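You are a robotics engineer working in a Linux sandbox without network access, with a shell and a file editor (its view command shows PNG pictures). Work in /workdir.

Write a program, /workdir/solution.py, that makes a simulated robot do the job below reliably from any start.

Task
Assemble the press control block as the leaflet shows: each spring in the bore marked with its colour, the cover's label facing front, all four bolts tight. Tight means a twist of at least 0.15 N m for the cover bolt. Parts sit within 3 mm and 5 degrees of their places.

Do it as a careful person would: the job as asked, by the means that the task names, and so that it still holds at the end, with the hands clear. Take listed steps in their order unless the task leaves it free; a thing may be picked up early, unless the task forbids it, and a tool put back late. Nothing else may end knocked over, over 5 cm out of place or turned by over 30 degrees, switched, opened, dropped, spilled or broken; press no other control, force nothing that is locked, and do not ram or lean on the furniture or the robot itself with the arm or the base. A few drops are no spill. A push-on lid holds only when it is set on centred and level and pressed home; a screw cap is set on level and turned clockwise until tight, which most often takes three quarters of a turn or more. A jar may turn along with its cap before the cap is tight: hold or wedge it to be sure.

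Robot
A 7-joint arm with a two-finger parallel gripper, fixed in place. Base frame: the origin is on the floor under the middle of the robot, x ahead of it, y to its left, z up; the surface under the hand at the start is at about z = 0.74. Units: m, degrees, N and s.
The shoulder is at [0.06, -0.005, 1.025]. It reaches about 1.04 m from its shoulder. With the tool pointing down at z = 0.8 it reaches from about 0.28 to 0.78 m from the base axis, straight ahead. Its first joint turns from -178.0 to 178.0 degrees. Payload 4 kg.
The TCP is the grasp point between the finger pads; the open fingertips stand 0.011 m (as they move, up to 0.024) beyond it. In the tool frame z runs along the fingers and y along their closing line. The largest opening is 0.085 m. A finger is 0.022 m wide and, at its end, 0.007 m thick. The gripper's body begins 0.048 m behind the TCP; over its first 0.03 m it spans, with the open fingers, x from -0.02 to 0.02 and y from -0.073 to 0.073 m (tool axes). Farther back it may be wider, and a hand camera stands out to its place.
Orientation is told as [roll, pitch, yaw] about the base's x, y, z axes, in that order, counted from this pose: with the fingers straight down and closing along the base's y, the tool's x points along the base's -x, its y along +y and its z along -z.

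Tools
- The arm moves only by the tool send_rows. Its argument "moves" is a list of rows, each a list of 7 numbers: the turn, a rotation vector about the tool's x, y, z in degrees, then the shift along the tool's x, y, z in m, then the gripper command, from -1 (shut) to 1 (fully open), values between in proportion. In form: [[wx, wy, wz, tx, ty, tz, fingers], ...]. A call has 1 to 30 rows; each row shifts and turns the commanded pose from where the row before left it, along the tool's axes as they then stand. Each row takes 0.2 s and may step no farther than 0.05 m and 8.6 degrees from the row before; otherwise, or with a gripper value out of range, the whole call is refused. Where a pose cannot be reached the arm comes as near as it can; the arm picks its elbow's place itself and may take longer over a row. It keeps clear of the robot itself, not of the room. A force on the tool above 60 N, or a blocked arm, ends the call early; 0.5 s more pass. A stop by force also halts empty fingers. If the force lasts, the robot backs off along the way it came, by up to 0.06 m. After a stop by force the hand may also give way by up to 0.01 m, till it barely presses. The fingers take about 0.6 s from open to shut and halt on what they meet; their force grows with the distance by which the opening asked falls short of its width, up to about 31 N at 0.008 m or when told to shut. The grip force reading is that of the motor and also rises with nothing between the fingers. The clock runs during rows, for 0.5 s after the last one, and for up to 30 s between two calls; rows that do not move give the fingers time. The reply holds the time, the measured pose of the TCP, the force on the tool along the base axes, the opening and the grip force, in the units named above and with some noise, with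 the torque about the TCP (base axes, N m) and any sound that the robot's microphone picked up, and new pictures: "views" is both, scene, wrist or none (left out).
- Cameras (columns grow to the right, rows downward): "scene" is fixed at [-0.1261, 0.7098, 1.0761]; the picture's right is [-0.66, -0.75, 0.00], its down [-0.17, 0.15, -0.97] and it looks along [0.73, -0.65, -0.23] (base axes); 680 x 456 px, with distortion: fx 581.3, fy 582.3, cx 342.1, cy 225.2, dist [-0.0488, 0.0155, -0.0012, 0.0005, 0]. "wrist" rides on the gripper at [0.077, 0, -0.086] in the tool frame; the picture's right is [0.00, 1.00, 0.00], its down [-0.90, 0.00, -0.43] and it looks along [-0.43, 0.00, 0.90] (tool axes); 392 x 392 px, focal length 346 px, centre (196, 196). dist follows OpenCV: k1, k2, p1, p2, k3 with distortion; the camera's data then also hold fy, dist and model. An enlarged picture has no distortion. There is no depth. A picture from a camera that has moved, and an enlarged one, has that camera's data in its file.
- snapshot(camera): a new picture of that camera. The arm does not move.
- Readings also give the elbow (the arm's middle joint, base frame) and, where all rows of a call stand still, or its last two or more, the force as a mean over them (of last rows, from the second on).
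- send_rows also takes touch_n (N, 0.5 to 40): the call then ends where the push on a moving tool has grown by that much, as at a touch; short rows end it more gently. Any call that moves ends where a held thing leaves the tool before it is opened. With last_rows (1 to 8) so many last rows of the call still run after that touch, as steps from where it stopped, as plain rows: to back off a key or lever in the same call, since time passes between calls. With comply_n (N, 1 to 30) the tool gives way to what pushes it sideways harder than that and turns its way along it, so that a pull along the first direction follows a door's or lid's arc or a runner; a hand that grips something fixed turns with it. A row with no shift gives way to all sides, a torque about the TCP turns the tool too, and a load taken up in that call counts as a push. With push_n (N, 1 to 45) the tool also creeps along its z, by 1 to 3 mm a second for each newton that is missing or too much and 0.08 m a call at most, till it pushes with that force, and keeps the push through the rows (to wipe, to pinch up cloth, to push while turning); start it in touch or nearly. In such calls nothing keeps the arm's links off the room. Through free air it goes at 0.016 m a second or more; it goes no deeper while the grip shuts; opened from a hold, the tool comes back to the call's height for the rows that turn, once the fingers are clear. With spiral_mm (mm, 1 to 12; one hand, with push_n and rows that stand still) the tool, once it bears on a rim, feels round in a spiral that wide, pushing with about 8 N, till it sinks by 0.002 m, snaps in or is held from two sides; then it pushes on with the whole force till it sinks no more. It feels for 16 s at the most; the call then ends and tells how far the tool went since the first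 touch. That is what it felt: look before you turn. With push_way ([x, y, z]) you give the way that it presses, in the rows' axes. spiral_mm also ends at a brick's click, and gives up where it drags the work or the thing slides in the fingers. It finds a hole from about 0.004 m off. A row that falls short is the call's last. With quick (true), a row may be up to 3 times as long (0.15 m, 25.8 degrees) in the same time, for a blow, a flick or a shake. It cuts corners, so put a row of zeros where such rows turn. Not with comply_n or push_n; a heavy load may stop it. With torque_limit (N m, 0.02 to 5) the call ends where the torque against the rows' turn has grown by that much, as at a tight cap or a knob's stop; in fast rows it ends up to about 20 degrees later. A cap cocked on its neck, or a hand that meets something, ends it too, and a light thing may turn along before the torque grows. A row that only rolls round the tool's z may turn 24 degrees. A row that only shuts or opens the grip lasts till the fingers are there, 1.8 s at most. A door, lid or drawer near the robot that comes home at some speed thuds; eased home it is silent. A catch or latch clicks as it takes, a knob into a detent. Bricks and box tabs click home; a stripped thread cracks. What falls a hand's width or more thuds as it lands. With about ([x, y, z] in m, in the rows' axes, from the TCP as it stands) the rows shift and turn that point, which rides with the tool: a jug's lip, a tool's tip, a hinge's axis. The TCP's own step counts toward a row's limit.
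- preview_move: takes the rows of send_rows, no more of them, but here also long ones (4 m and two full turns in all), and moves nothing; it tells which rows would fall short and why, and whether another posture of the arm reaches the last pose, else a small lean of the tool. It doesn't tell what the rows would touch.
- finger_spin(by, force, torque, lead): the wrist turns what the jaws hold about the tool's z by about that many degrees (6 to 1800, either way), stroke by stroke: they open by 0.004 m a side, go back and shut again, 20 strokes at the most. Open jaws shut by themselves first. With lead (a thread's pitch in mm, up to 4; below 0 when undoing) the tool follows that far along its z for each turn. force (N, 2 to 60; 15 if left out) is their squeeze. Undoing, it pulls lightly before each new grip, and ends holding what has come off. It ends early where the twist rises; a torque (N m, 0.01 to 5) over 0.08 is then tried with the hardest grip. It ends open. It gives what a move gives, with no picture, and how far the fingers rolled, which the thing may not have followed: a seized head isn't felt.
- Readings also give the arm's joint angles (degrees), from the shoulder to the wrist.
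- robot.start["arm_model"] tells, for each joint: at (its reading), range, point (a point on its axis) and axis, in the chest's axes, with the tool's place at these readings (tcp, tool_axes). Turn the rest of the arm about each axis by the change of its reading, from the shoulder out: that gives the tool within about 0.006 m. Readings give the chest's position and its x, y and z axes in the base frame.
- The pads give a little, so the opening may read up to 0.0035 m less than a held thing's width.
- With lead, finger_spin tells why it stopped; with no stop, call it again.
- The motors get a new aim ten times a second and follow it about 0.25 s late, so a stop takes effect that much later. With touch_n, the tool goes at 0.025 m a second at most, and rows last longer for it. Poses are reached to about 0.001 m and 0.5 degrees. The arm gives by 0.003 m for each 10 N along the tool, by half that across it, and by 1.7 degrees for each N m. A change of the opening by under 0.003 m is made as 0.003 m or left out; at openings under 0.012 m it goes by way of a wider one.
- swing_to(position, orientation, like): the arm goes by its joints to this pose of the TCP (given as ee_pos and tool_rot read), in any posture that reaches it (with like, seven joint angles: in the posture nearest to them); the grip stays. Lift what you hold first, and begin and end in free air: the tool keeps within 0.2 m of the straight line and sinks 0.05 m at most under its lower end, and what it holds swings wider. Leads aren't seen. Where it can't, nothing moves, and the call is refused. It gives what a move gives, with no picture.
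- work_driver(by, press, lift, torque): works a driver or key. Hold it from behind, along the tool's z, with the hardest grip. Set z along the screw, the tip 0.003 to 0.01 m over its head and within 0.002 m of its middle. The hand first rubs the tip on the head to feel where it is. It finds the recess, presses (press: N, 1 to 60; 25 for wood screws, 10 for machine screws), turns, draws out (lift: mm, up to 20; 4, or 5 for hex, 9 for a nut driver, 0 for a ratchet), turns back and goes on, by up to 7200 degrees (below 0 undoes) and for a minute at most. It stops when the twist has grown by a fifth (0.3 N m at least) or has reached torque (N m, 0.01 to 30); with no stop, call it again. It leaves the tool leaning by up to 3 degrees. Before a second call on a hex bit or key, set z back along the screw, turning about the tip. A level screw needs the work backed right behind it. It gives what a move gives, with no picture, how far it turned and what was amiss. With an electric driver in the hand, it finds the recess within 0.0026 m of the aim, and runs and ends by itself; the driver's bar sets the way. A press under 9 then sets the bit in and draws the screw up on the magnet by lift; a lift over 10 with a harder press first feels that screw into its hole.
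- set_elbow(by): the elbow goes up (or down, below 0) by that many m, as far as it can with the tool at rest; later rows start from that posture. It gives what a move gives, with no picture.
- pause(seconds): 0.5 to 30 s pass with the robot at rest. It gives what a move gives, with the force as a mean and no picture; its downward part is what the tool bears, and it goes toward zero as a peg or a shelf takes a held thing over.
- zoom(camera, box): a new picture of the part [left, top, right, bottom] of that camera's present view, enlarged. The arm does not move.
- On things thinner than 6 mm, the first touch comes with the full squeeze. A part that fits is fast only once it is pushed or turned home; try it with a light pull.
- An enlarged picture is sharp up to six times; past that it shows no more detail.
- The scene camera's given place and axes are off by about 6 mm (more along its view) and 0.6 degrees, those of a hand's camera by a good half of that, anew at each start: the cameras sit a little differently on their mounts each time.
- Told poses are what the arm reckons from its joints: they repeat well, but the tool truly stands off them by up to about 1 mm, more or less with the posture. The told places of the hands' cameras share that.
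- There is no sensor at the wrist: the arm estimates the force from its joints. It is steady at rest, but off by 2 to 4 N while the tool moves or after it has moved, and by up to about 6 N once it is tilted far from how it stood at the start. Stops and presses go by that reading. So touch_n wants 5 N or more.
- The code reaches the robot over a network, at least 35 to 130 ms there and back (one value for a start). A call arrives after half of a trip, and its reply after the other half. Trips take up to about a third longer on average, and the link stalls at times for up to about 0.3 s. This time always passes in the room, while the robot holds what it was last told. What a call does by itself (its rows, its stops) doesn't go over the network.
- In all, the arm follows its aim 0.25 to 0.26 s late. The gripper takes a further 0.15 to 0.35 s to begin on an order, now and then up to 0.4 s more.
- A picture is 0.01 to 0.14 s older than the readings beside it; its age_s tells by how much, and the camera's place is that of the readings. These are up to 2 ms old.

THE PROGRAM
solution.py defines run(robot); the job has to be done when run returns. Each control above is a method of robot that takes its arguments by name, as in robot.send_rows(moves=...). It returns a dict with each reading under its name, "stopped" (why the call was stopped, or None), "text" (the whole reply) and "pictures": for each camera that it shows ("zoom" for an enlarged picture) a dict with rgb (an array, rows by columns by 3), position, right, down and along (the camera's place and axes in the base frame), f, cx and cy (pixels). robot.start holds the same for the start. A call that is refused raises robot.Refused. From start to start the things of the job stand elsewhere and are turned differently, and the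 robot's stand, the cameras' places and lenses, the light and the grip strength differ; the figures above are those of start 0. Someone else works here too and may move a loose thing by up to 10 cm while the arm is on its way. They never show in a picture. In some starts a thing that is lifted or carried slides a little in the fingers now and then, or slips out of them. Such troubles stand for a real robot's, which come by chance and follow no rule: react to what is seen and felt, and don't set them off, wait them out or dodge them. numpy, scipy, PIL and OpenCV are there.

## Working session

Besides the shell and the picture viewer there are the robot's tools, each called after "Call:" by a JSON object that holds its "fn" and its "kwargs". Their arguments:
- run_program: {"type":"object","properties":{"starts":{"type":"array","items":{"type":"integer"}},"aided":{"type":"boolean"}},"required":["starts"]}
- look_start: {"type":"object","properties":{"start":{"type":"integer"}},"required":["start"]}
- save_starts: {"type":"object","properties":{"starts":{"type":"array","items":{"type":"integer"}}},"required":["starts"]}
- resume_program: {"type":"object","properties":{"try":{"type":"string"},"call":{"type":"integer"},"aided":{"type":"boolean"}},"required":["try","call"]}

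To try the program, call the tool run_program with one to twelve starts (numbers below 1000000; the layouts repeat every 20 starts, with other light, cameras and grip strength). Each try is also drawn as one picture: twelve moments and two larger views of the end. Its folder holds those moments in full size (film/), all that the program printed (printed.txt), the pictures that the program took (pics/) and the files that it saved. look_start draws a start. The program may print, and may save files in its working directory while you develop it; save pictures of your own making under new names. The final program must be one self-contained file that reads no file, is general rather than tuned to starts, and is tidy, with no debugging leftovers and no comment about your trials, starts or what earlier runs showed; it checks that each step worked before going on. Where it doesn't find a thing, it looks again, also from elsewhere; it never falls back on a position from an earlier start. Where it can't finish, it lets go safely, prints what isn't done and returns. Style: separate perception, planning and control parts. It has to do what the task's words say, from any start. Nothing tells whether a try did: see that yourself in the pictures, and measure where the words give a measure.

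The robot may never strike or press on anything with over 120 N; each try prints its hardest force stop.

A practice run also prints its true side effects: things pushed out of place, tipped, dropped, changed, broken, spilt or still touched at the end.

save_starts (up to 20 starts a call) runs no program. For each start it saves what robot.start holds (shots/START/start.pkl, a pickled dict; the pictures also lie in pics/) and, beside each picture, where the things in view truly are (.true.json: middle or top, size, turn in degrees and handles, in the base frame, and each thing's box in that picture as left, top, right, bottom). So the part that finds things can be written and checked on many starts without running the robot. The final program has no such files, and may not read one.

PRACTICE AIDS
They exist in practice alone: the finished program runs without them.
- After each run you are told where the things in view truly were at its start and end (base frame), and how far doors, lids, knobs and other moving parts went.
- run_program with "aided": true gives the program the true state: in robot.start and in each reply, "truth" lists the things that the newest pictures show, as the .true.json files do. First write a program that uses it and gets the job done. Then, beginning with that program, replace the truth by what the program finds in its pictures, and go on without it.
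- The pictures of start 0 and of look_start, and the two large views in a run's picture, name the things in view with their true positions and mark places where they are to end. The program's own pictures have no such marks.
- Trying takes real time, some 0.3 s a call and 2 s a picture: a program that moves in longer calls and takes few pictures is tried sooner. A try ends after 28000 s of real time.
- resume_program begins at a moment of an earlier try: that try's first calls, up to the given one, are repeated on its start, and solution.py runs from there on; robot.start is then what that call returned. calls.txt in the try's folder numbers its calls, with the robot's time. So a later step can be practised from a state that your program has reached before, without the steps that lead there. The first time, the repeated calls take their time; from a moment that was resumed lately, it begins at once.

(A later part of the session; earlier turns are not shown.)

```bash
cd /workdir; cat src/c_block.py src/e_close.py src/h_arm.py
```

```text
# ---- The block and the camera's mount ----

@dataclass
class Block(Frame):
    """The block's frame, with the place along it of each colour's bore."""
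    bore_y: dict

    @property
    def table(self):
        return float(self.origin[2] - BLOCK_SIZE[2])

    @property
    def solid(self):
        return Prism(self, tuple(BLOCK_SIZE[:2] / 2))

    def mark(self, colour):
        return self.point(MARK_X, self.bore_y[colour])


def find_marks(view, level, tolerance):
    """The round colour marks that could lie at this height, as (colour, place)."""
    marks = []
    for colour in COLOURS:
        mask = (view.shade(colour) * view.clear > 0.35).astype(np.uint8)
        for rim in cv2.findContours(mask, cv2.RETR_EXTERNAL, cv2.CHAIN_APPROX_NONE)[0]:
            rim = rim[:, 0]
            if len(rim) < 8 or rim.min() < 1 or rim.max() > len(mask) - 2:
                continue
            points = view.on_level(rim, level)
            moments = cv2.moments((points[:, :2] - points[0, :2]).astype(np.float32) / MM)
            if moments["m00"] <= 0:
                continue
            place = points[0] + np.array([moments["m10"], moments["m01"], 0]) / moments["m00"] * MM
            pixel = view.pixel_size(place)
            radii = np.linalg.norm(points - place, axis=1) + pixel / 2
            if (abs(radii.mean() - MARK_RADIUS) < tolerance * MARK_RADIUS + pixel / 2
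                    and radii.std() < 0.06 * MARK_RADIUS + 0.3 * pixel):
                marks.append((colour, place))
    return marks


def find_block(view, level):
    """The block, from its three marks in a row and the bores behind them; None if unseen."""
    marks = find_marks(view, level, tolerance=0.4)
    for first, middle, last in permutations(marks, 3):
        span = first[1] - last[1]
        if (len({first[0], middle[0], last[0]}) < 3
                or abs(np.linalg.norm(span) / (2 * BORE_PITCH) - 1) > 0.12
                or np.linalg.norm(last[1] + span / 2 - middle[1]) > 3 * MM):
            continue
        yaw = wrap(bearing(span) - 90)
        block = Block(middle[1] - turn_z(yaw) @ (MARK_X, 0, 0), yaw,
                      {first[0]: BORE_PITCH, middle[0]: 0.0, last[0]: -BORE_PITCH})
        behind, before = (np.array([block.point(MARK_X + x, y) for y in np.linspace(-0.09, 0.09, 30)
                                    for x in side * np.array([0.012, 0.02, 0.05, 0.065])])
                          for side in (1, -1))
        table = view.shade("table")
        if view.sample(table, behind).mean() < 0.25 < view.sample(table, before).mean():
            return block
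    return None


def sight_marks(view, block, reach):
    """Where the view shows the block's marks, if within `reach` of their places."""
    return {colour: locate(view, arc(MARK_RADIUS), place, MM)[0]
            for colour, place in find_marks(view, block.origin[2], tolerance=0.2)
            if flat_distance(place, block.mark(colour)) < reach}


def calibrate(views, block):
    """The camera's mount and the block's frame that agree with all sightings of the marks."""
    sightings = [(view, colour, view.project(place)) for view in views
                 for colour, place in sight_marks(view, block, reach=0.03).items()]
    if len({id(view) for view, _, _ in sightings}) < 0.7 * len(views):
        return None
    spread = np.array([5 * MM] * 3 + [0.008] * 3 + [0.03] * 3 + [5.0])

    def solution(scaled):
        values = scaled * spread
        return values[:6], replace(block, origin=block.origin + values[6:9],
                                   yaw=block.yaw + values[9])

    def misfit(scaled):
        mount, placed = solution(scaled)
        for view in views:
            view.set_mount(mount)
        gaps = [(view.project(placed.mark(colour)) - pixel) * view.pixel_size(placed.mark(colour))
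                for view, colour, pixel in sightings]
        return np.r_[np.ravel(gaps) / (0.3 * MM), scaled]

    fit = least_squares(misfit, np.zeros(10), loss="soft_l1", f_scale=2.0)
    if np.median(np.abs(fit.fun[:-10])) > 2.5:
        return None
    return solution(fit.x)


# ---- Close looks ----

SURE_FIT = 0.5


def ring_outline(rings):
    return joined(arc(radius, (0, 0, z), count=36) for radius, z in rings)


def shows_look(view, kind, top):
    """Whether an end of a part at that place has the kind's look."""
    return view.sample(view.shade(kind.look), top + arc(0.75 * kind.radius).points).mean() > 0.3


def locate_part(view, part, reach):
    """The part's top, if the part stands within `reach` of where it was last seen."""
    kind = part.kind
    top, share = locate(view, ring_outline(kind.rings), part.top, reach)
    painted = kind.look not in COLOURS or shows_look(view, kind, top)
    trace("locate", kind.name, share=share, moved=(top - part.top) / MM, painted=painted)
    return top if share > SURE_FIT and painted else None


def seated_offset(view, kind, top):
    """Where a part in its hole has its top, from the given place; None if none is seen there."""
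    if kind in SPRINGS.values():
        coil, above = (view.sample(view.shade(kind.look), top + arc(4.6 * MM).points + UP * z).mean()
                       for z in (-2 * MM, 0.025))
        trace("seated", kind.name, coil=coil, above=above)
        return np.zeros(3) if coil > 0.35 and above < 0.2 else None
    outline = ring_outline(kind.rings)
    step = 1.5 * view.pixel_size(top)
    beside = unit(np.cross(UP, view.place - top))
    shifts = np.array([beside * aside + UP * z for aside in np.arange(-1.5 * MM, 1.6 * MM, step)
                       for z in np.arange(-9 * MM, 0.014, 1.5 * step)])
    rough = shifts[np.argmax(shift_scores(view, outline.placed(top), shifts))]
    shift, share = fit_outline([view], lambda shift: outline.placed(top + shift),
                               rough, (0.3 * MM, 0.3 * MM, 2 * MM))
    trace("seated", kind.name, share=share, shift=shift / MM)
    return shift if share > SURE_FIT else None


def locate_cover(view, cover, reach):
    """The cover's frame, if the cover lies within `reach` of the given one."""
    outline = cover_outline()
    outline = outline.only(view.sample(
        view.clear, outline.placed(cover.origin, turn_z(cover.yaw)).points) > 0.9)
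    if len(outline.points) < 40:
        return None
    shifts = level_shifts(reach, 1.5 * view.pixel_size(cover.origin))
    yaws = cover.yaw + np.arange(-2.5, 2.6, 0.5)
    scores = [shift_scores(view, outline.placed(cover.origin, turn_z(yaw)), shifts) for yaw in yaws]
    yaw, shift = np.unravel_index(np.argmax(scores), np.shape(scores))
    values, share = fit_outline([view], lambda v: outline.placed(v[:3], turn_z(v[3])),
                                (*cover.origin + shifts[shift], yaws[yaw]), (MM, MM, 2 * MM, 1))
    trace("cover", share=share, moved=(values[:3] - cover.origin) / MM, yaw=values[3] - cover.yaw)
    return Frame(values[:3], values[3]) if share > SURE_FIT else None


def block_under_cover(view, block):
    """The block, from the cover that lies on it; None if unseen."""
    level = block.origin[2] + COVER_SIZE[2]
    mask = (cv2.blur(view.shade("blue") * view.clear, (3, 3)) > 0.6).astype(np.uint8)
    for rim in cv2.findContours(mask, cv2.RETR_EXTERNAL, cv2.CHAIN_APPROX_SIMPLE)[0]:
        points = view.on_level(rim[:, 0], level)[:, :2].astype(np.float32)
        middle, (across, along), angle = cv2.minAreaRect(points)
        if across > along:
            across, along, angle = along, across, angle + 90
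        if np.all(np.abs(np.array([across, along]) - COVER_SIZE[:2]) < 0.02):
            yaw = block.yaw + wrap(2 * (angle - block.yaw)) / 2
            cover = locate_cover(view, Frame(np.r_[middle, level], yaw), 0.012)
            if cover and abs(cover.origin[2] - level) < 0.012:
                return replace(block, origin=np.r_[cover.origin[:2], block.origin[2]], yaw=cover.yaw)
    return None


def locate_hole(view, near):
    """The mouth of the cover's bolt hole near that place, if it is seen."""
    mouth, share = locate(view, arc(COVER_HOLE_RADIUS), near, 3 * MM)
    trace("hole", share=share, moved=(mouth - near) / MM)
    return mouth if share > SURE_FIT else None


def measure_cover_grip(view, pose, grip):
    """How the cover now sits in the hand; None if it isn't seen there.

    It can only slide in the plane of the pads and tilt about their closing line.
    """
    top, axes = grip.top(pose), turn_z(pose.heading)
    outline = cover_outline().placed(np.zeros(3), turn_z(90))
    outline = outline.only(view.sample(view.clear, outline.placed(top, axes).points) > 0.9)

    def placed(values):
        return outline.placed(top + axes @ values[:3], axes @ turn_y(pose.lean - grip.lean + values[3]))

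    shifts = np.array(list(product(np.arange(-3, 3.1, 0.5), (-0.4, 0, 0.4), np.arange(-10, 2, 0.5)))) * MM
    tilts = np.arange(-8, 8.1, 0.5)
    scores = [shift_scores(view, placed((0, 0, 0, tilt)), shifts @ axes.T) for tilt in tilts]
    tilt, shift = np.unravel_index(np.argmax(scores), np.shape(scores))
    values, share = fit_outline([view], placed, (*shifts[shift], tilts[tilt]), (0.5 * MM, MM, MM, 1))
    trace("grip", share=share, shift=values[:3] / MM, tilt=values[3])
    if share < SURE_FIT:
        return None
    lean = grip.lean - values[3]
    return Grip(lean, turn_y(lean - pose.lean) @ ((top - pose.place) @ axes + values[:3]))


# ======================================================================================
# Control
# ======================================================================================

class Trouble(Exception):
    """A step went wrong in a way that another attempt may mend."""


class Dropped(Trouble):
    """The held thing has left the fingers."""


class Arm:
    """Moves the tool along poses, works the gripper and takes pictures."""

    LONGEST_STEP, WIDEST_TURN, MOST_ROWS = 0.047, 7.5, 30
    FINEST_PIXEL, ELBOW_DRIFT = 0.18 * MM, 0.12

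    def __init__(self, robot):
        self.robot = robot
        self.optics = Optics()
        self.bias = np.zeros(3)
        self.note(robot.start)
        self.fingers = self.finger_command(self.opening)

    def call(self, control, **arguments):
        try:
            return getattr(self.robot, control)(**arguments)
        except self.robot.Refused as refusal:
            raise Trouble(f"{control} was refused: {refusal}") from None

    def note(self, reply):
        self.reply = reply
        self.opening = reply["grip_width"]
        self.place = reply["ee_pos"] + self.bias
        self.axes = Rotation.from_euler("xyz", reply["tool_rot"], degrees=True).as_matrix() @ TOOL_DOWN

    @property
    def pose(self):
        """The measured pose; its heading tells how far the wrist is wound."""
        heading = bearing(self.axes[:, 1]) - 90
        along = self.axes[:, 2] @ turn_z(heading)
        wound = natural_heading(self.place) + self.reply["joint angles"][6]
        return Pose(self.place, wound + wrap(heading - wound),
                    float(np.degrees(np.arctan2(-along[0], -along[2]))))

    @staticmethod
    def finger_command(opening):
        return float(np.clip(2 * opening / FULL_OPENING - 1, -1, 1))

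    def still_rows(self, count):
        return [[0, 0, 0, 0, 0, 0, self.fingers]] * count

    def rows_along(self, poses, step):
        """Rows from the measured pose through the poses, so that no error builds up."""
        rows, start, place, axes = [], self.pose, self.place, self.axes
        for goal in poses:
            turn = np.hypot(goal.heading - start.heading, goal.lean - start.lean)
            count = int(max(np.linalg.norm(goal.place - start.place) / step,
                            turn / self.WIDEST_TURN)) + 1
            for share in np.arange(1, count + 1) / count:
                pose = start.toward(goal, share)
                turn = Rotation.from_matrix(axes.T @ pose.axes).as_rotvec(degrees=True)
                rows.append([*turn.tolist(), *((pose.place - place) @ axes).tolist(), self.fingers])
                place, axes = pose.place, pose.axes
            start = goal
        return rows

    def send(self, rows, **options):
        """Run the rows; tells whether a touch that was asked for ended them."""
        for first in range(0, len(rows), self.MOST_ROWS):
            self.note(self.call("send_rows", moves=rows[first:first + self.MOST_ROWS], **options))
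            stop = self.reply["stopped"]
            if stop and "left the tool" in stop:
                raise Dropped("it slipped out of the fingers")
            if stop and "as was asked" in stop:
                return True
            if stop:
                raise Trouble(stop)
        return False

    def move(self, *poses, step=LONGEST_STEP, rest=0, **options):
        return self.send(self.rows_along(poses, step) + self.still_rows(rest), **options)

    def error_to(self, pose):
        """How far the fingertips are from where the pose has them."""
        turn = Rotation.from_matrix(self.axes.T @ pose.axes).magnitude()
        return max(np.linalg.norm(self.place - pose.place), 0.05 * turn)

    def settle(self, pose, tolerance=0.35 * MM):
        """Correct what the last move left over."""
        for _ in range(3):
            if self.error_to(pose) < tolerance:
                return
            self.move(pose, rest=1)
        if self.error_to(pose) > tolerance + 1.5 * MM:
            trace("short", goal=pose.place, h=pose.heading, l=pose.lean, at=self.place, q=self.reply["joint angles"])
            raise Trouble("the arm falls short of its pose")

    def open_to(self, opening):
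        self.fingers = self.finger_command(opening)
        self.send(self.still_rows(1))

    def grasp(self, width, play):
        """Shut the fingers; tells whether they hold something of that width, or up to `play` less."""
        self.open_to(0)
        if self.opening > width + 1.5 * MM:
            self.send(self.still_rows(3))
        return -play - 2.5 * MM < self.opening - width < 2.5 * MM

    def spin(self, by, torque):
        """Screw in what lies between the jaws; tells whether the twist has reached the torque.

        The jaws take a new hold at each stroke, so the tool need hardly follow the thread.
        """
        self.note(self.call("finger_spin", by=by, lead=0.1, force=15, torque=torque))
        self.fingers = self.finger_command(self.opening)
        trace("spin", self.reply["stopped"], by=by, at=self.place * 1000, q7=self.reply["joint angles"][6])
        return "torque asked for" in (self.reply["stopped"] or "")

    def raise_elbow(self):
        """Bring the elbow back up if it has drifted to the side."""
        _, normal = wrist_of(self.pose)
        if abs((self.reply["elbow"] - SHOULDER) @ normal) > self.ELBOW_DRIFT:
            q = self.reply["joint angles"]
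            self.note(self.call("set_elbow", by=0.3))
            trace("elbow", q=q, to=self.reply["joint angles"])

    def untwist(self):
        """In free air: go back to the usual posture if the shoulder or the wrist has swung round."""
        swing, pitch, _, _, twist, bend, _ = self.reply["joint angles"]
        pose = self.pose
        toward = bearing(wrist_of(pose)[0])
        if pitch < 0 or bend < 0 or abs(twist) > 120 or abs(swing - toward) > 90:
            trace("swing", q=self.reply["joint angles"])
            roll = float(np.clip(pose.heading - natural_heading(pose.place), -170, 170))
            self.note(self.call("swing_to", position=list(self.reply["ee_pos"]),
                                orientation=list(self.reply["tool_rot"]),
                                like=[toward, 25, 0, 85, 0, 70, roll]))
            trace("swung", q=self.reply["joint angles"])

    def view_of(self, picture):
        """The picture as a view. Its camera's place also shows how far the arm's readings are off."""
        view = View(picture, self.opening, self.optics)
        self.bias = self.bias + 0.25 * np.clip(view.tool_place - self.place, -MM, MM)
        self.note(self.reply)
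        return view

    def look(self):
        return self.view_of(self.call("snapshot", camera="wrist")["pictures"]["wrist"])

    def look_closely(self, points, margin):
        """An enlarged picture that holds the points and `margin` around them."""
        seen = ((np.atleast_2d(points) - self.place) @ self.axes - CAMERA_PLACE) @ CAMERA_AXES
        camera = self.robot.start["pictures"]["wrist"]
        pixels = (camera["cx"], camera["cy"]) + camera["f"] * seen[:, :2] / seen[:, 2:]
        size = len(camera["rgb"])
        scale = camera["f"] / seen[:, 2].min()
        half = np.ptp(pixels, axis=0).max() / 2 + scale * margin + 0.02 * camera["f"]
        half = float(np.clip(half, min(scale * self.FINEST_PIXEL, 1) * size / 2, size / 2))
        x, y = np.clip((pixels.min(axis=0) + pixels.max(axis=0)) / 2, half, size - half).tolist()
        reply = self.call("zoom", camera="wrist", box=[x - half, y - half, x + half, y + half])
        return self.view_of(reply["pictures"]["zoom"])
```

```bash
cd /workdir; cat src/g_plan.py src/f_reach.py
```

```text
# ---- Clearance ----

ROOMY, CRAMPED = 6 * MM, 1.5 * MM
FINGER_GAP, RELEASE_GAP = 4 * MM, 3 * MM
LEAST_ENTRY = 5 * MM
TRAVEL_HEIGHT = 0.07    # of the lowest point of hand and load: over every loose part
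LEANS = (0, 10, 18, 25, 31, 37, 43)


@lru_cache(maxsize=256)
def hand_spheres(opening):
    """Spheres that cover the hand, as rows of x, y, z and radius in the tool's frame."""
    spheres = [(x, side * y, z, 0) for low, high in finger_boxes(opening) for side in (1, -1)
               for x, y, z in product(*map(np.linspace, low, high, (5, 2, 6)))]
    for half, z in ((opening / 2 + 0.031, -0.048), (max(0.066, opening / 2 + 0.031), -0.065)):
        spheres += [(x, y, z, 0) for x in (-0.02, 0, 0.02) for y in np.linspace(-half, half, 11)]
    spheres += [(0, 0, z, 0.05) for z in (-0.12, -0.16, -0.2, -0.25, -0.31)]
    return np.array(spheres + [(0.083, 0, -0.098, 0.033), (0.05, 0, -0.125, 0.025)])


def cover_spheres(cover):
    width, length, height = COVER_SIZE
    return np.array([(*cover.point(x, y, z), 0) for y in np.linspace(-length / 2, length / 2, 13)
                     for x in (-width / 2, 0, width / 2) for z in (0, -height)])


@dataclass
class Grasp:
    """How a thing is taken: the pose, the thing's width and spheres, and the fingers' gap to it."""
    pose: Pose
    width: float
    spheres: np.ndarray
    gap: float = FINGER_GAP
    grip: Grip = None
    play: float = 0.0   # how much farther the fingers may close as they turn the thing

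    @property
    def held_spheres(self):
        """The thing's spheres in the tool's frame."""
        return np.c_[(self.spheres[:, :3] - self.pose.place) @ self.pose.axes, self.spheres[:, 3]]


def clearance(poses, spheres, solids, table):
    """For each pose, how near the spheres come to the solids or the table."""
    points = np.array([pose.place + spheres[:, :3] @ pose.axes.T for pose in poses])
    gaps = points[..., 2] - table
    for solid in solids:
        gaps = np.minimum(gaps, solid.distance(points))
    return (gaps - spheres[:, 3]).min(axis=1)


def with_room(bench, poses, spheres):
    """Those of the poses that keep well clear of everything."""
    return [pose for pose in poses if pose and
            clearance([pose], spheres, bench.solids(), bench.block.table)[0] > 0.02]


def in_sight(pose, opening, point, radius):
    """Whether the camera sees a disc at that point past the fingers and what they hold."""
    rim = (point + arc(radius + 3 * MM, count=8).points - pose.place) @ pose.axes
    seen = (rim - CAMERA_PLACE) @ CAMERA_AXES
    rays = CAMERA_PLACE + np.linspace(0.2, 1, 60)[:, None, None] * (rim - CAMERA_PLACE)
    rays[..., 1] = np.abs(rays[..., 1])
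    return np.all(np.abs(seen[:, :2]) < 0.52 * seen[:, 2:]) and not any(
        np.all((rays >= (low[0], 0, low[2])) & (rays <= high), axis=-1).any()
        for low, high in finger_boxes(opening))


# ---- Routes ----

def polar(pose):
    """Bearing, radius and height about the shoulder, then the wrist's roll and the lean."""
    natural = natural_heading(pose.place)
    return np.array([natural - 180, flat_distance(pose.place, SHOULDER), pose.place[2],
                     pose.heading - natural, pose.lean])


def from_polar(angle, radius, z, roll, lean):
    return Pose(SHOULDER * (1, 1, 0) + turn_z(angle) @ (radius, 0, z), angle + 180 + roll, lean)


def eased(pose):
    """The pose, leaning less if the arm cannot take it as it is."""
    poses = (replace(pose, lean=pose.lean - np.copysign(by, pose.lean))
             for by in np.arange(0, abs(pose.lean), 4))
    return next(filter(reachable, poses), pose)


def sweep(start, goal):
    """Poses on the arc about the shoulder from one pose to the other."""
    count = int(max(np.linalg.norm(goal.place - start.place) / 0.042,
                    np.hypot(goal.heading - start.heading, goal.lean - start.lean) / 7)) + 1
    between = np.linspace(polar(start), polar(goal), count + 1)[1:-1]
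    return [eased(from_polar(*values)) for values in between] + [goal]


def climb(pose, height, widest):
    """Poses that lead straight up from the pose, then in or out as far as the reach demands."""
    poses = [pose.at_height(z) for z in np.arange(pose.place[2], height, 0.01)]
    poses = [pose for pose in poses if reachable(pose, slack=5 * MM)][-1:]
    angle, radius, z, roll, lean = polar(pose)
    for shift in sorted(np.arange(-50, 30) * 0.01, key=abs):
        top = from_polar(angle, min(radius, widest) + shift, max(z, height), roll, lean)
        if reachable(top):
            return poses + [top] if shift or widest < radius else [top]
    return poses + [pose.at_height(max(z, height))]


def plan_route(bench, start, goal, spheres):
    """Poses that lead up, over everything on the bench and down to the goal."""
    solids, table = bench.solids(), bench.block.table
    ends = clearance([start, goal], spheres, solids, table)
    enough = np.clip(ends.min() - MM, 7 * MM, 0.012)
    if np.linalg.norm(goal.place - start.place) < 0.12:
        direct = [start.toward(goal, share) for share in np.linspace(0, 1, 12)]
        if clearance(direct, spheres, solids, table).min() > enough and all(map(reachable, direct[1:])):
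            return [goal]
    hanging = np.array([np.max(spheres[:, 3] - spheres[:, :3] @ pose.axes[2]) for pose in (start, goal)])
    best = (-np.inf, None)
    for lift, widest in ((0, 1), (0.035, 1), (0.07, 1), (0.07, 0.62), (0.07, 0.48), (0.14, 0.48),
                         (0.22, 1), (0.22, 0.42)):
        up, down = (climb(pose, table + TRAVEL_HEIGHT + lift + hang, widest)
                    for pose, hang in zip((start, goal), hanging))
        across = up + sweep(up[-1], down[-1]) + down[-2::-1]
        stations = [a.toward(b, share) for a, b in zip(across, across[1:]) for share in (0, 0.5, 1)]
        room = clearance(stations, spheres, solids, table).min()
        room -= 0.004 * sum(not reachable(pose, slack=8 * MM) for pose in across)
        route = across[:1] + across + [goal]    # the doubled pose keeps the corner from being cut
        if room > 0.012:
            return route
        if room > best[0]:
            best = room, route
    return best[1]


# ---- Grasps and placings ----

def headings_at(place, step=10):
    return natural_heading(place) + np.arange(-130, 131, step)


def roll_of(pose):
    return abs(pose.heading - natural_heading(pose.place))


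def top_grip(width, depth, lean, ahead=0.0):
    """The grip whose pads cover `depth` of an upright thing, `ahead` of its middle."""
    along = Pose(UP, 0, lean).axes[:, 2]
    pads = fingertip(width) - depth / 2 * np.cos(np.radians(lean))
    return Grip(lean, pads * along + (ahead, 0, depth / 2))


def workable(pose, rise):
    """Whether the arm takes the pose and can go straight up from it."""
    return roll_of(pose) < WRIST_ROLL_LIMIT and all(
        reachable(pose.moved(UP * z)) for z in (0, rise))


def cramp_cost(room):
    return (2 * np.maximum(ROOMY - room, 0) + 0.1 * np.maximum(0.02 - room, 0)) / MM


def plan_placing(bench, seat, grip):
    """The heading for putting the part in, how far over its seat it is let go, and the cost."""
    block, kind = bench.block, seat.kind
    top, width = seat.top(block), 2 * kind.radius
    spheres = hand_spheres(width + 2 * RELEASE_GAP)
    solids = [solid for solid in bench.solids() if solid.distance(top) < 0.13]
    highest = block.origin[2] + kind.mouth + kind.length - LEAST_ENTRY - top[2]
    drops = np.linspace(MM, min(highest, 0.024), 8)
    best = None
    for heading in headings_at(top):
        hover = grip.pose(seat.hover(block), heading)
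        if not (reachable(hover) and reachable(grip.pose(top, heading))):
            continue
        if kind is not BOLT and not any(in_sight(hover, width, block.mark(colour), MARK_RADIUS)
                                        for colour in COLOURS):
            continue
        room = clearance([grip.pose(top + UP * drop, heading) for drop in drops],
                         spheres, solids, block.table)
        askew = abs(wrap(2 * (heading - block.yaw - 90))) / 2
        costs = ((0.3 * drops + 1.5 * np.maximum(2.5 * MM - room, 0)) / MM
                 + 0.03 * askew + 0.01 * roll_of(hover))
        for drop, cost in zip(drops[room > MM], costs[room > MM]):
            if best is None or cost < best[2]:
                best = heading, drop, cost
    return best


def grasps_of(bench, part):
    """For each grip that has room at the part: its cost, its best heading and the grip."""
    kind, width = part.kind, 2 * part.kind.radius
    others = replace(bench, parts=[other for other in bench.parts if other is not part])
    solids = [solid for solid in others.solids() if solid.distance(part.top) < 0.2]
    spheres = hand_spheres(width + 2 * FINGER_GAP)
    for aheads in ((0,), (4 * MM, -4 * MM, 7 * MM, -7 * MM)):
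        roomy = False
        for lean, ahead in product(LEANS, aheads):
            grip = top_grip(width, kind.grip_depth, lean, ahead)
            poses = [grip.pose(part.top, heading) for heading in headings_at(part.top)]
            poses = [pose for pose in poses if workable(pose, 0.07)]
            if not poses:
                continue
            room = clearance(poses, spheres, solids, bench.block.table)
            costs = (cramp_cost(room) + [0.015 * roll_of(pose) for pose in poses]
                     + 0.12 * lean + 0.5 * abs(ahead) / MM)
            best = np.argmin(costs)
            roomy |= room[best] > ROOMY and lean >= 18
            if room[best] > CRAMPED:
                yield costs[best], poses[best].heading, grip
        if roomy:
            return


def plan_transfer(bench, seat, parts):
    """The one of these parts that is best taken for the seat, its grasp's heading and the grip."""
    grasps = sorted(((*grasp, part) for part in parts for grasp in grasps_of(bench, part)),
                    key=lambda grasp: grasp[0])
    placings, least, best = {}, np.inf, None
    for cost, heading, grip, part in grasps:
        if cost + 1 > least:
            break
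        key = (grip.lean, *grip.offset)
        if key not in placings:
            placings[key] = plan_placing(bench, seat, grip)
        if placings[key] and cost + placings[key][2] < least:
            least, best = cost + placings[key][2], (part, heading, grip)
    return best


def look_pose(bench, part, heading, grip):
    """The pose straight over the grasp, with the fingers clear of anything that may stand there."""
    rise = max(0.022, bench.block.table + 0.065 - part.top[2]) + part.kind.grip_depth
    return grip.pose(part.top + UP * rise, heading)


def assembly_seats(block):
    """The seats of what goes under the cover, in the leaflet's order."""
    bores = [((0.0, block.bore_y[colour]), colour) for colour in COLOURS]
    return ([Seat(kind, hole, f"{kind.name} in the {colour} bore")
             for kind in (CAGE, POPPET) for hole, colour in bores]
            + [Seat(SPRINGS[colour], hole, f"{colour} spring") for hole, colour in bores]
            + [Seat(ORIFICE, ORIFICE_HOLE, "orifice")]
            + [Seat(DOWEL, hole, f"dowel {number}") for number, hole in enumerate(DOWEL_HOLES, 1)])


def bolt_seats():
    """The bolts' seats, crosswise."""
    return [Seat(BOLT, hole, f"bolt {number}") for number, hole in enumerate(BOLT_HOLES, 1)]


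def plan_cover(bench):
    """The grip for the cover and the tool's heading from the cover's yaw; None if there is no room."""
    cover, block = bench.cover, bench.block
    seat = block.point(0, 0, COVER_SIZE[2])
    solids = replace(bench, cover=None).solids()
    best = None
    for lean, turn in product((0, 10, 18, 25, -10), (90, -90)):
        grip = top_grip(COVER_SIZE[0], 0.02, lean, ahead=3 * MM)
        take = unwound(grip.pose(cover.origin, cover.yaw + turn))
        put = unwound(grip.pose(seat, block.yaw + turn))
        if not (reachable(take) and reachable(take.moved(UP * 0.08)) and roll_of(take) < 165
                and workable(put, 0.06)):
            continue
        for gap in (7 * MM, 3 * MM):
            room = clearance([take], hand_spheres(COVER_SIZE[0] + 2 * gap), solids, block.table)[0]
            cost = 0.2 * abs(lean) + 0.03 * roll_of(take) + (2 * max(ROOMY - room, 0) - gap / 2) / MM
            if room > CRAMPED and (best is None or cost < best[0]):
                best = cost, grip, turn, gap
    return best and best[1:]


def side_views(bench, cover):
    """Views from which one of the cover's long sides is seen, the easiest first."""
    poses = []
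    for turn, lean in product(range(0, 360, 20), (0, 12, 40, 52)):
        pose = unwound(viewpoint(cover.point(0, 0, -0.016), 0.27, cover.yaw + turn, lean))
        facing = abs(pose.axes @ CAMERA_ALONG @ turn_z(cover.yaw)[:, 0])
        if facing > 0.2 and workable(pose, 0):
            poses.append((0.004 * roll_of(pose) - min(facing, 0.4), pose))
    return with_room(bench, [pose for _, pose in sorted(poses, key=lambda entry: entry[0])],
                     hand_spheres(FULL_OPENING))


# ---- Standing a fallen part up ----

TURNING_LEANS = (-25, -20, -10, 0, 15, 30, 45, 65, 70)
LEAST_COVER = 6 * MM


def close_views(bench, target):
    """Up to three views of the target from different sides, the steepest first."""
    poses = [viewpoint(target, 0.24, natural_heading(target) + twist, lean)
             for twist in (0, -40, 40, -80, 80) for lean in (NADIR_LEAN, 0, 12, 38, 50, 62)]
    chosen = []
    for pose in sorted(with_room(bench, filter(reachable, poses), hand_spheres(FULL_OPENING)),
                       key=lambda pose: abs(pose.lean - NADIR_LEAN) + 0.05 * roll_of(pose)):
        ray = pose.axes @ CAMERA_ALONG
        if all(ray @ other.axes @ CAMERA_ALONG < np.cos(np.radians(23)) for other in chosen):
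            chosen.append(pose)
    return chosen[:3]


def crosswise_grasps(part):
    """Grasps across the part: each with its cost and the lean for setting the part down.

    The part is set down upright if the hand can turn that far, and lying otherwise.
    """
    kind, width, spheres = part.kind, 2 * part.kind.radius, part.spheres
    depths = np.arange(0.5 * MM, kind.length, MM)
    depths = depths[kind.radius_at(depths) == kind.radius]
    azimuths = [bearing(part.axis)] if 3 < part.tilt < 177 else range(0, 360, 30)
    for side, lean, tilt in product((1, -1), TURNING_LEANS, (0, kind.lying_tilt)):
        down = lean + side * (part.tilt - tilt)
        poses = [unwound(Pose(part.middle, azimuth + 90 + 90 * side, lean)) for azimuth in azimuths]
        if not TURNING_LEANS[0] - 1 < down < TURNING_LEANS[-1] + 2:
            continue
        axis = part.axis @ poses[0].axes
        across = np.array([-axis[2], 0, axis[0]]) * np.copysign(1, axis[0])
        for depth, beyond in product(np.arange(0, kind.length + MM, 4 * MM), np.arange(-6, 11, 1.5) * MM):
            top = (0, 0, fingertip(width)) + depth * axis - beyond * across
            x, _, z = (top - np.outer(depths, axis)).T
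            held = depths[(np.abs(x) < 0.0105) & (np.abs(fingertip(width) - 0.014 - z) < 0.013)]
            if len(held) * MM >= LEAST_COVER and min(top[2], top[2] - kind.length * axis[2]) > -0.032:
                cost = (20 * (tilt > 0) + 0.4 * max(16 - len(held), 0) + 0.02 * abs(lean)
                        + 0.08 * abs(held.mean() - kind.length / 2) / MM)
                for pose in poses:
                    grasp = Grasp(replace(pose, place=part.top - pose.axes @ top), width, spheres)
                    yield cost + 0.02 * roll_of(pose), grasp, down


def oblique_grasps(part):
    """Grasps from any side, which only serve to carry a lying part into the open."""
    skin, spheres = part.skin - part.middle, part.spheres
    for heading, lean in product(headings_at(part.middle, 13), (0, 15, -15, 30, 45)):
        axes = Pose(UP, heading, lean).axes
        x, y, z = (skin @ axes).T
        endwise = abs(part.axis @ axes[:, 1])
        for ahead in np.arange(-24, 25, 3) * MM:
            between, held = (np.abs(x - ahead) < half for half in (0.014, 0.008))
            if held.mean() < 0.15:
                continue
            width = np.ptp(y[between])
            play = (width - 2 * part.kind.foot_radius) * (endwise < 0.97)
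            for beyond in (1.5 * MM, 3 * MM, 5 * MM, 8 * MM):
                place = (ahead, y[between].min() + width / 2, z[held].mean() + beyond - fingertip(width - play))
                cost = (36 + 0.05 * abs(lean) + (0.25 * abs(ahead) - 0.5 * beyond) / MM
                        + 16 * endwise * np.sqrt(1 - min(endwise, 1) ** 2))
                yield cost, Grasp(Pose(part.middle + axes @ place, heading, lean), width, spheres, play=play), lean


def carried(part, taken, pose):
    """The part that was taken at one pose, with the tool at another."""
    turn = pose.axes @ taken.axes.T
    return Part(part.kind, pose.place + turn @ (part.top - taken.place), turn @ part.axis)


def resting_pose(part, taken, spot, heading, lean):
    """The pose at which the part, as it was taken, rests on that spot."""
    pose = Pose(spot, heading, lean)
    moved = carried(part, taken, pose)
    return pose.moved(np.r_[(spot - moved.middle)[:2], spot[2] - moved.lowest])


def plan_setting_down(bench, part, grasp, lean):
    """The nearest pose with that lean that sets the held part on free table; None if there is none.

    A part that is laid down must leave room for the grasp that stands it up.
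    """
    solids, spheres = bench.solids(), hand_spheres(round(grasp.width + 2 * FINGER_GAP, 3))
    spots = [(spot, min(room, *(solid.distance(spot) for solid in solids), 0.08))
             for spot, room in bench.free if 0.4 < flat_distance(spot, SHOULDER) < 0.56]
    for spot, room in sorted(spots, key=lambda free: flat_distance(free[0], part.top) - 6 * free[1])[:60]:
        poses = [resting_pose(part, grasp.pose, spot, heading, lean) for heading in headings_at(spot, 26)]
        for pose in sorted(poses, key=lambda pose: abs(roll_of(pose) - 1.3 * max(lean, 0))):
            moved, needed = carried(part, grasp.pose, pose), [pose]
            if moved.tilt > 10:
                needed.append(unwound(Pose(moved.top + UP * 0.012, bearing(moved.axis) + 180, -25)))
            if (room > 0.04 and all(workable(each, 0.06) and roll_of(each) < 125 for each in needed)
                    and clearance(needed, spheres, solids, -np.inf).min() > 0.015):
                return pose
    return None


def plan_righting(bench, part):
    """The grasp and the pose of release that stand the part on free table, or bring that nearer."""
    bench = replace(bench, parts=[other for other in bench.parts if other is not part])
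    table = bench.block.table
    solids = [solid for solid in bench.solids() if solid.distance(part.top) < 0.3]
    ends = [part, part.reversed()] if part.kind.ends_alike else [part]
    options = [(*option, end) for end in ends for option in crosswise_grasps(end)]
    if 30 < part.tilt < 150:
        options += [(*option, part) for option in oblique_grasps(part)]
    hopeless = set()
    for _, grasp, lean, end in sorted(options, key=lambda option: option[0]):
        pose, shut = grasp.pose, hand_spheres(round(grasp.width - grasp.play, 3))
        down = resting_pose(end, pose, np.r_[0, 0, table], 0, lean)
        if (round(lean) in hopeless or clearance([pose, down], shut, [], table).min() < 0.7 * MM
                or not workable(pose, 0.05) or clearance([pose], shut, solids, -np.inf)[0] < 0.5 * MM):
            continue
        for gap in (FINGER_GAP, 2 * MM):
            if clearance([pose], hand_spheres(round(grasp.width + 2 * gap, 3)), solids, -np.inf)[0] > MM:
                if down := plan_setting_down(bench, end, grasp, lean):
                    return replace(grasp, gap=gap), down
                hopeless.add(round(lean))
                break
    return None


# ======================================================================================
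# Planning
# ======================================================================================

SHOULDER = np.array([0.06, 0.0, 1.025])
UPPER_ARM, FOREARM, WRIST_TO_TCP = 0.4208, 0.3143, 0.3095
LONGEST_STRETCH = 0.715
STEEPEST_UPPER_ARM = 80.0   # nearer to upright, the shoulder may swing round to its stop
WRIST_BEND_RANGE = 14.0, 110.0
FOREARM_TWIST_LIMIT, WRIST_ROLL_LIMIT = 92.0, 140.0
NADIR_LEAN = 25.4


def natural_heading(place):
    """The heading with the wrist in the middle of its roll and the camera on the far side."""
    return bearing(place - SHOULDER) + 180.0


def unwound(pose):
    """The same pose with its heading counted from the middle of the wrist's roll."""
    natural = natural_heading(pose.place)
    return replace(pose, heading=natural + wrap(pose.heading - natural))


def wrist_of(pose):
    """Where the wrist is from the shoulder, and the level normal of the plane through both."""
    wrist = pose.place - WRIST_TO_TCP * pose.axes[:, 2] - SHOULDER
    return wrist, unit(np.array([-wrist[1], wrist[0], 0.0]))


def reachable(pose, slack=0.0):
    """Whether the arm, with its elbow up, takes the pose with some of its range to spare."""
    wrist, normal = wrist_of(pose)
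    stretch, radius = np.linalg.norm(wrist), np.hypot(*wrist[:2])
    if not (0.3 < stretch < LONGEST_STRETCH + slack and radius > 0.14):
        return False
    rise = np.arcsin(wrist[2] / stretch) + np.arccos(
        (UPPER_ARM ** 2 + stretch ** 2 - FOREARM ** 2) / (2 * UPPER_ARM * stretch))
    forearm = unit(wrist - UPPER_ARM * np.r_[np.cos(rise) * wrist[:2] / radius, np.sin(rise)])
    ahead, aside, under = np.array([forearm, normal, np.cross(normal, forearm)]) @ pose.axes[:, 2]
    rise, bend, twist = np.degrees([rise, np.arccos(np.clip(ahead, -1, 1)), np.arctan2(aside, under)])
    return (rise < STEEPEST_UPPER_ARM and WRIST_BEND_RANGE[0] < bend < WRIST_BEND_RANGE[1]
            and abs(twist) < FOREARM_TWIST_LIMIT)


def viewpoint(target, distance, heading, lean):
    """The pose from which the camera looks straight at the target from that distance."""
    axes = Pose(target, heading, lean).axes
    return Pose(target - axes @ (CAMERA_PLACE + distance * CAMERA_ALONG), heading, lean)


def overview(target, height):
    """The most upright view of the target, from that height over it, that the arm reaches."""
    for lean in NADIR_LEAN + np.array(sorted(range(-39, 50, 3), key=abs)):
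        distance = height / np.cos(np.radians(lean - NADIR_LEAN))
        pose = viewpoint(target, distance, natural_heading(target), lean)
        if reachable(pose):
            return pose
    return None


def search_poses():
    """High views over the whole bench, from its middle outward."""
    targets = [SHOULDER * (1, 1, 0) + turn_z(angle) @ (radius, 0, NOMINAL_TABLE)
               for radius in (0.52, 0.72) for angle in (10, 45, -25, 80, -60)]
    return [pose for pose in (overview(target, 0.52) for target in targets) if pose]


def calibration_poses(block):
    """Views of the block's marks from all sides."""
    target = block.point(MARK_X, 0)
    poses = [viewpoint(target, distance, natural_heading(target) + twist, lean)
             for twist, lean, distance in ((0, 22, 0.27), (-45, 15, 0.3), (-90, 35, 0.22),
                                           (-90, 0, 0.22), (0, 0, 0.24), (45, 15, 0.3),
                                           (90, 0, 0.22), (90, 35, 0.22))]
    return [pose for pose in poses if reachable(pose)]


def survey_poses(block):
    """Overlapping views of the table all round the block."""
    lanes = np.linspace(0.43, -0.43, 6)
    spots = [(-0.13, y) for y in lanes] + [(0.11, y) for y in lanes[::-1]]
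    poses = [overview(block.point(x, y, -BLOCK_SIZE[2]), 0.43) for x, y in spots]
    return [pose for pose in poses if pose]
```

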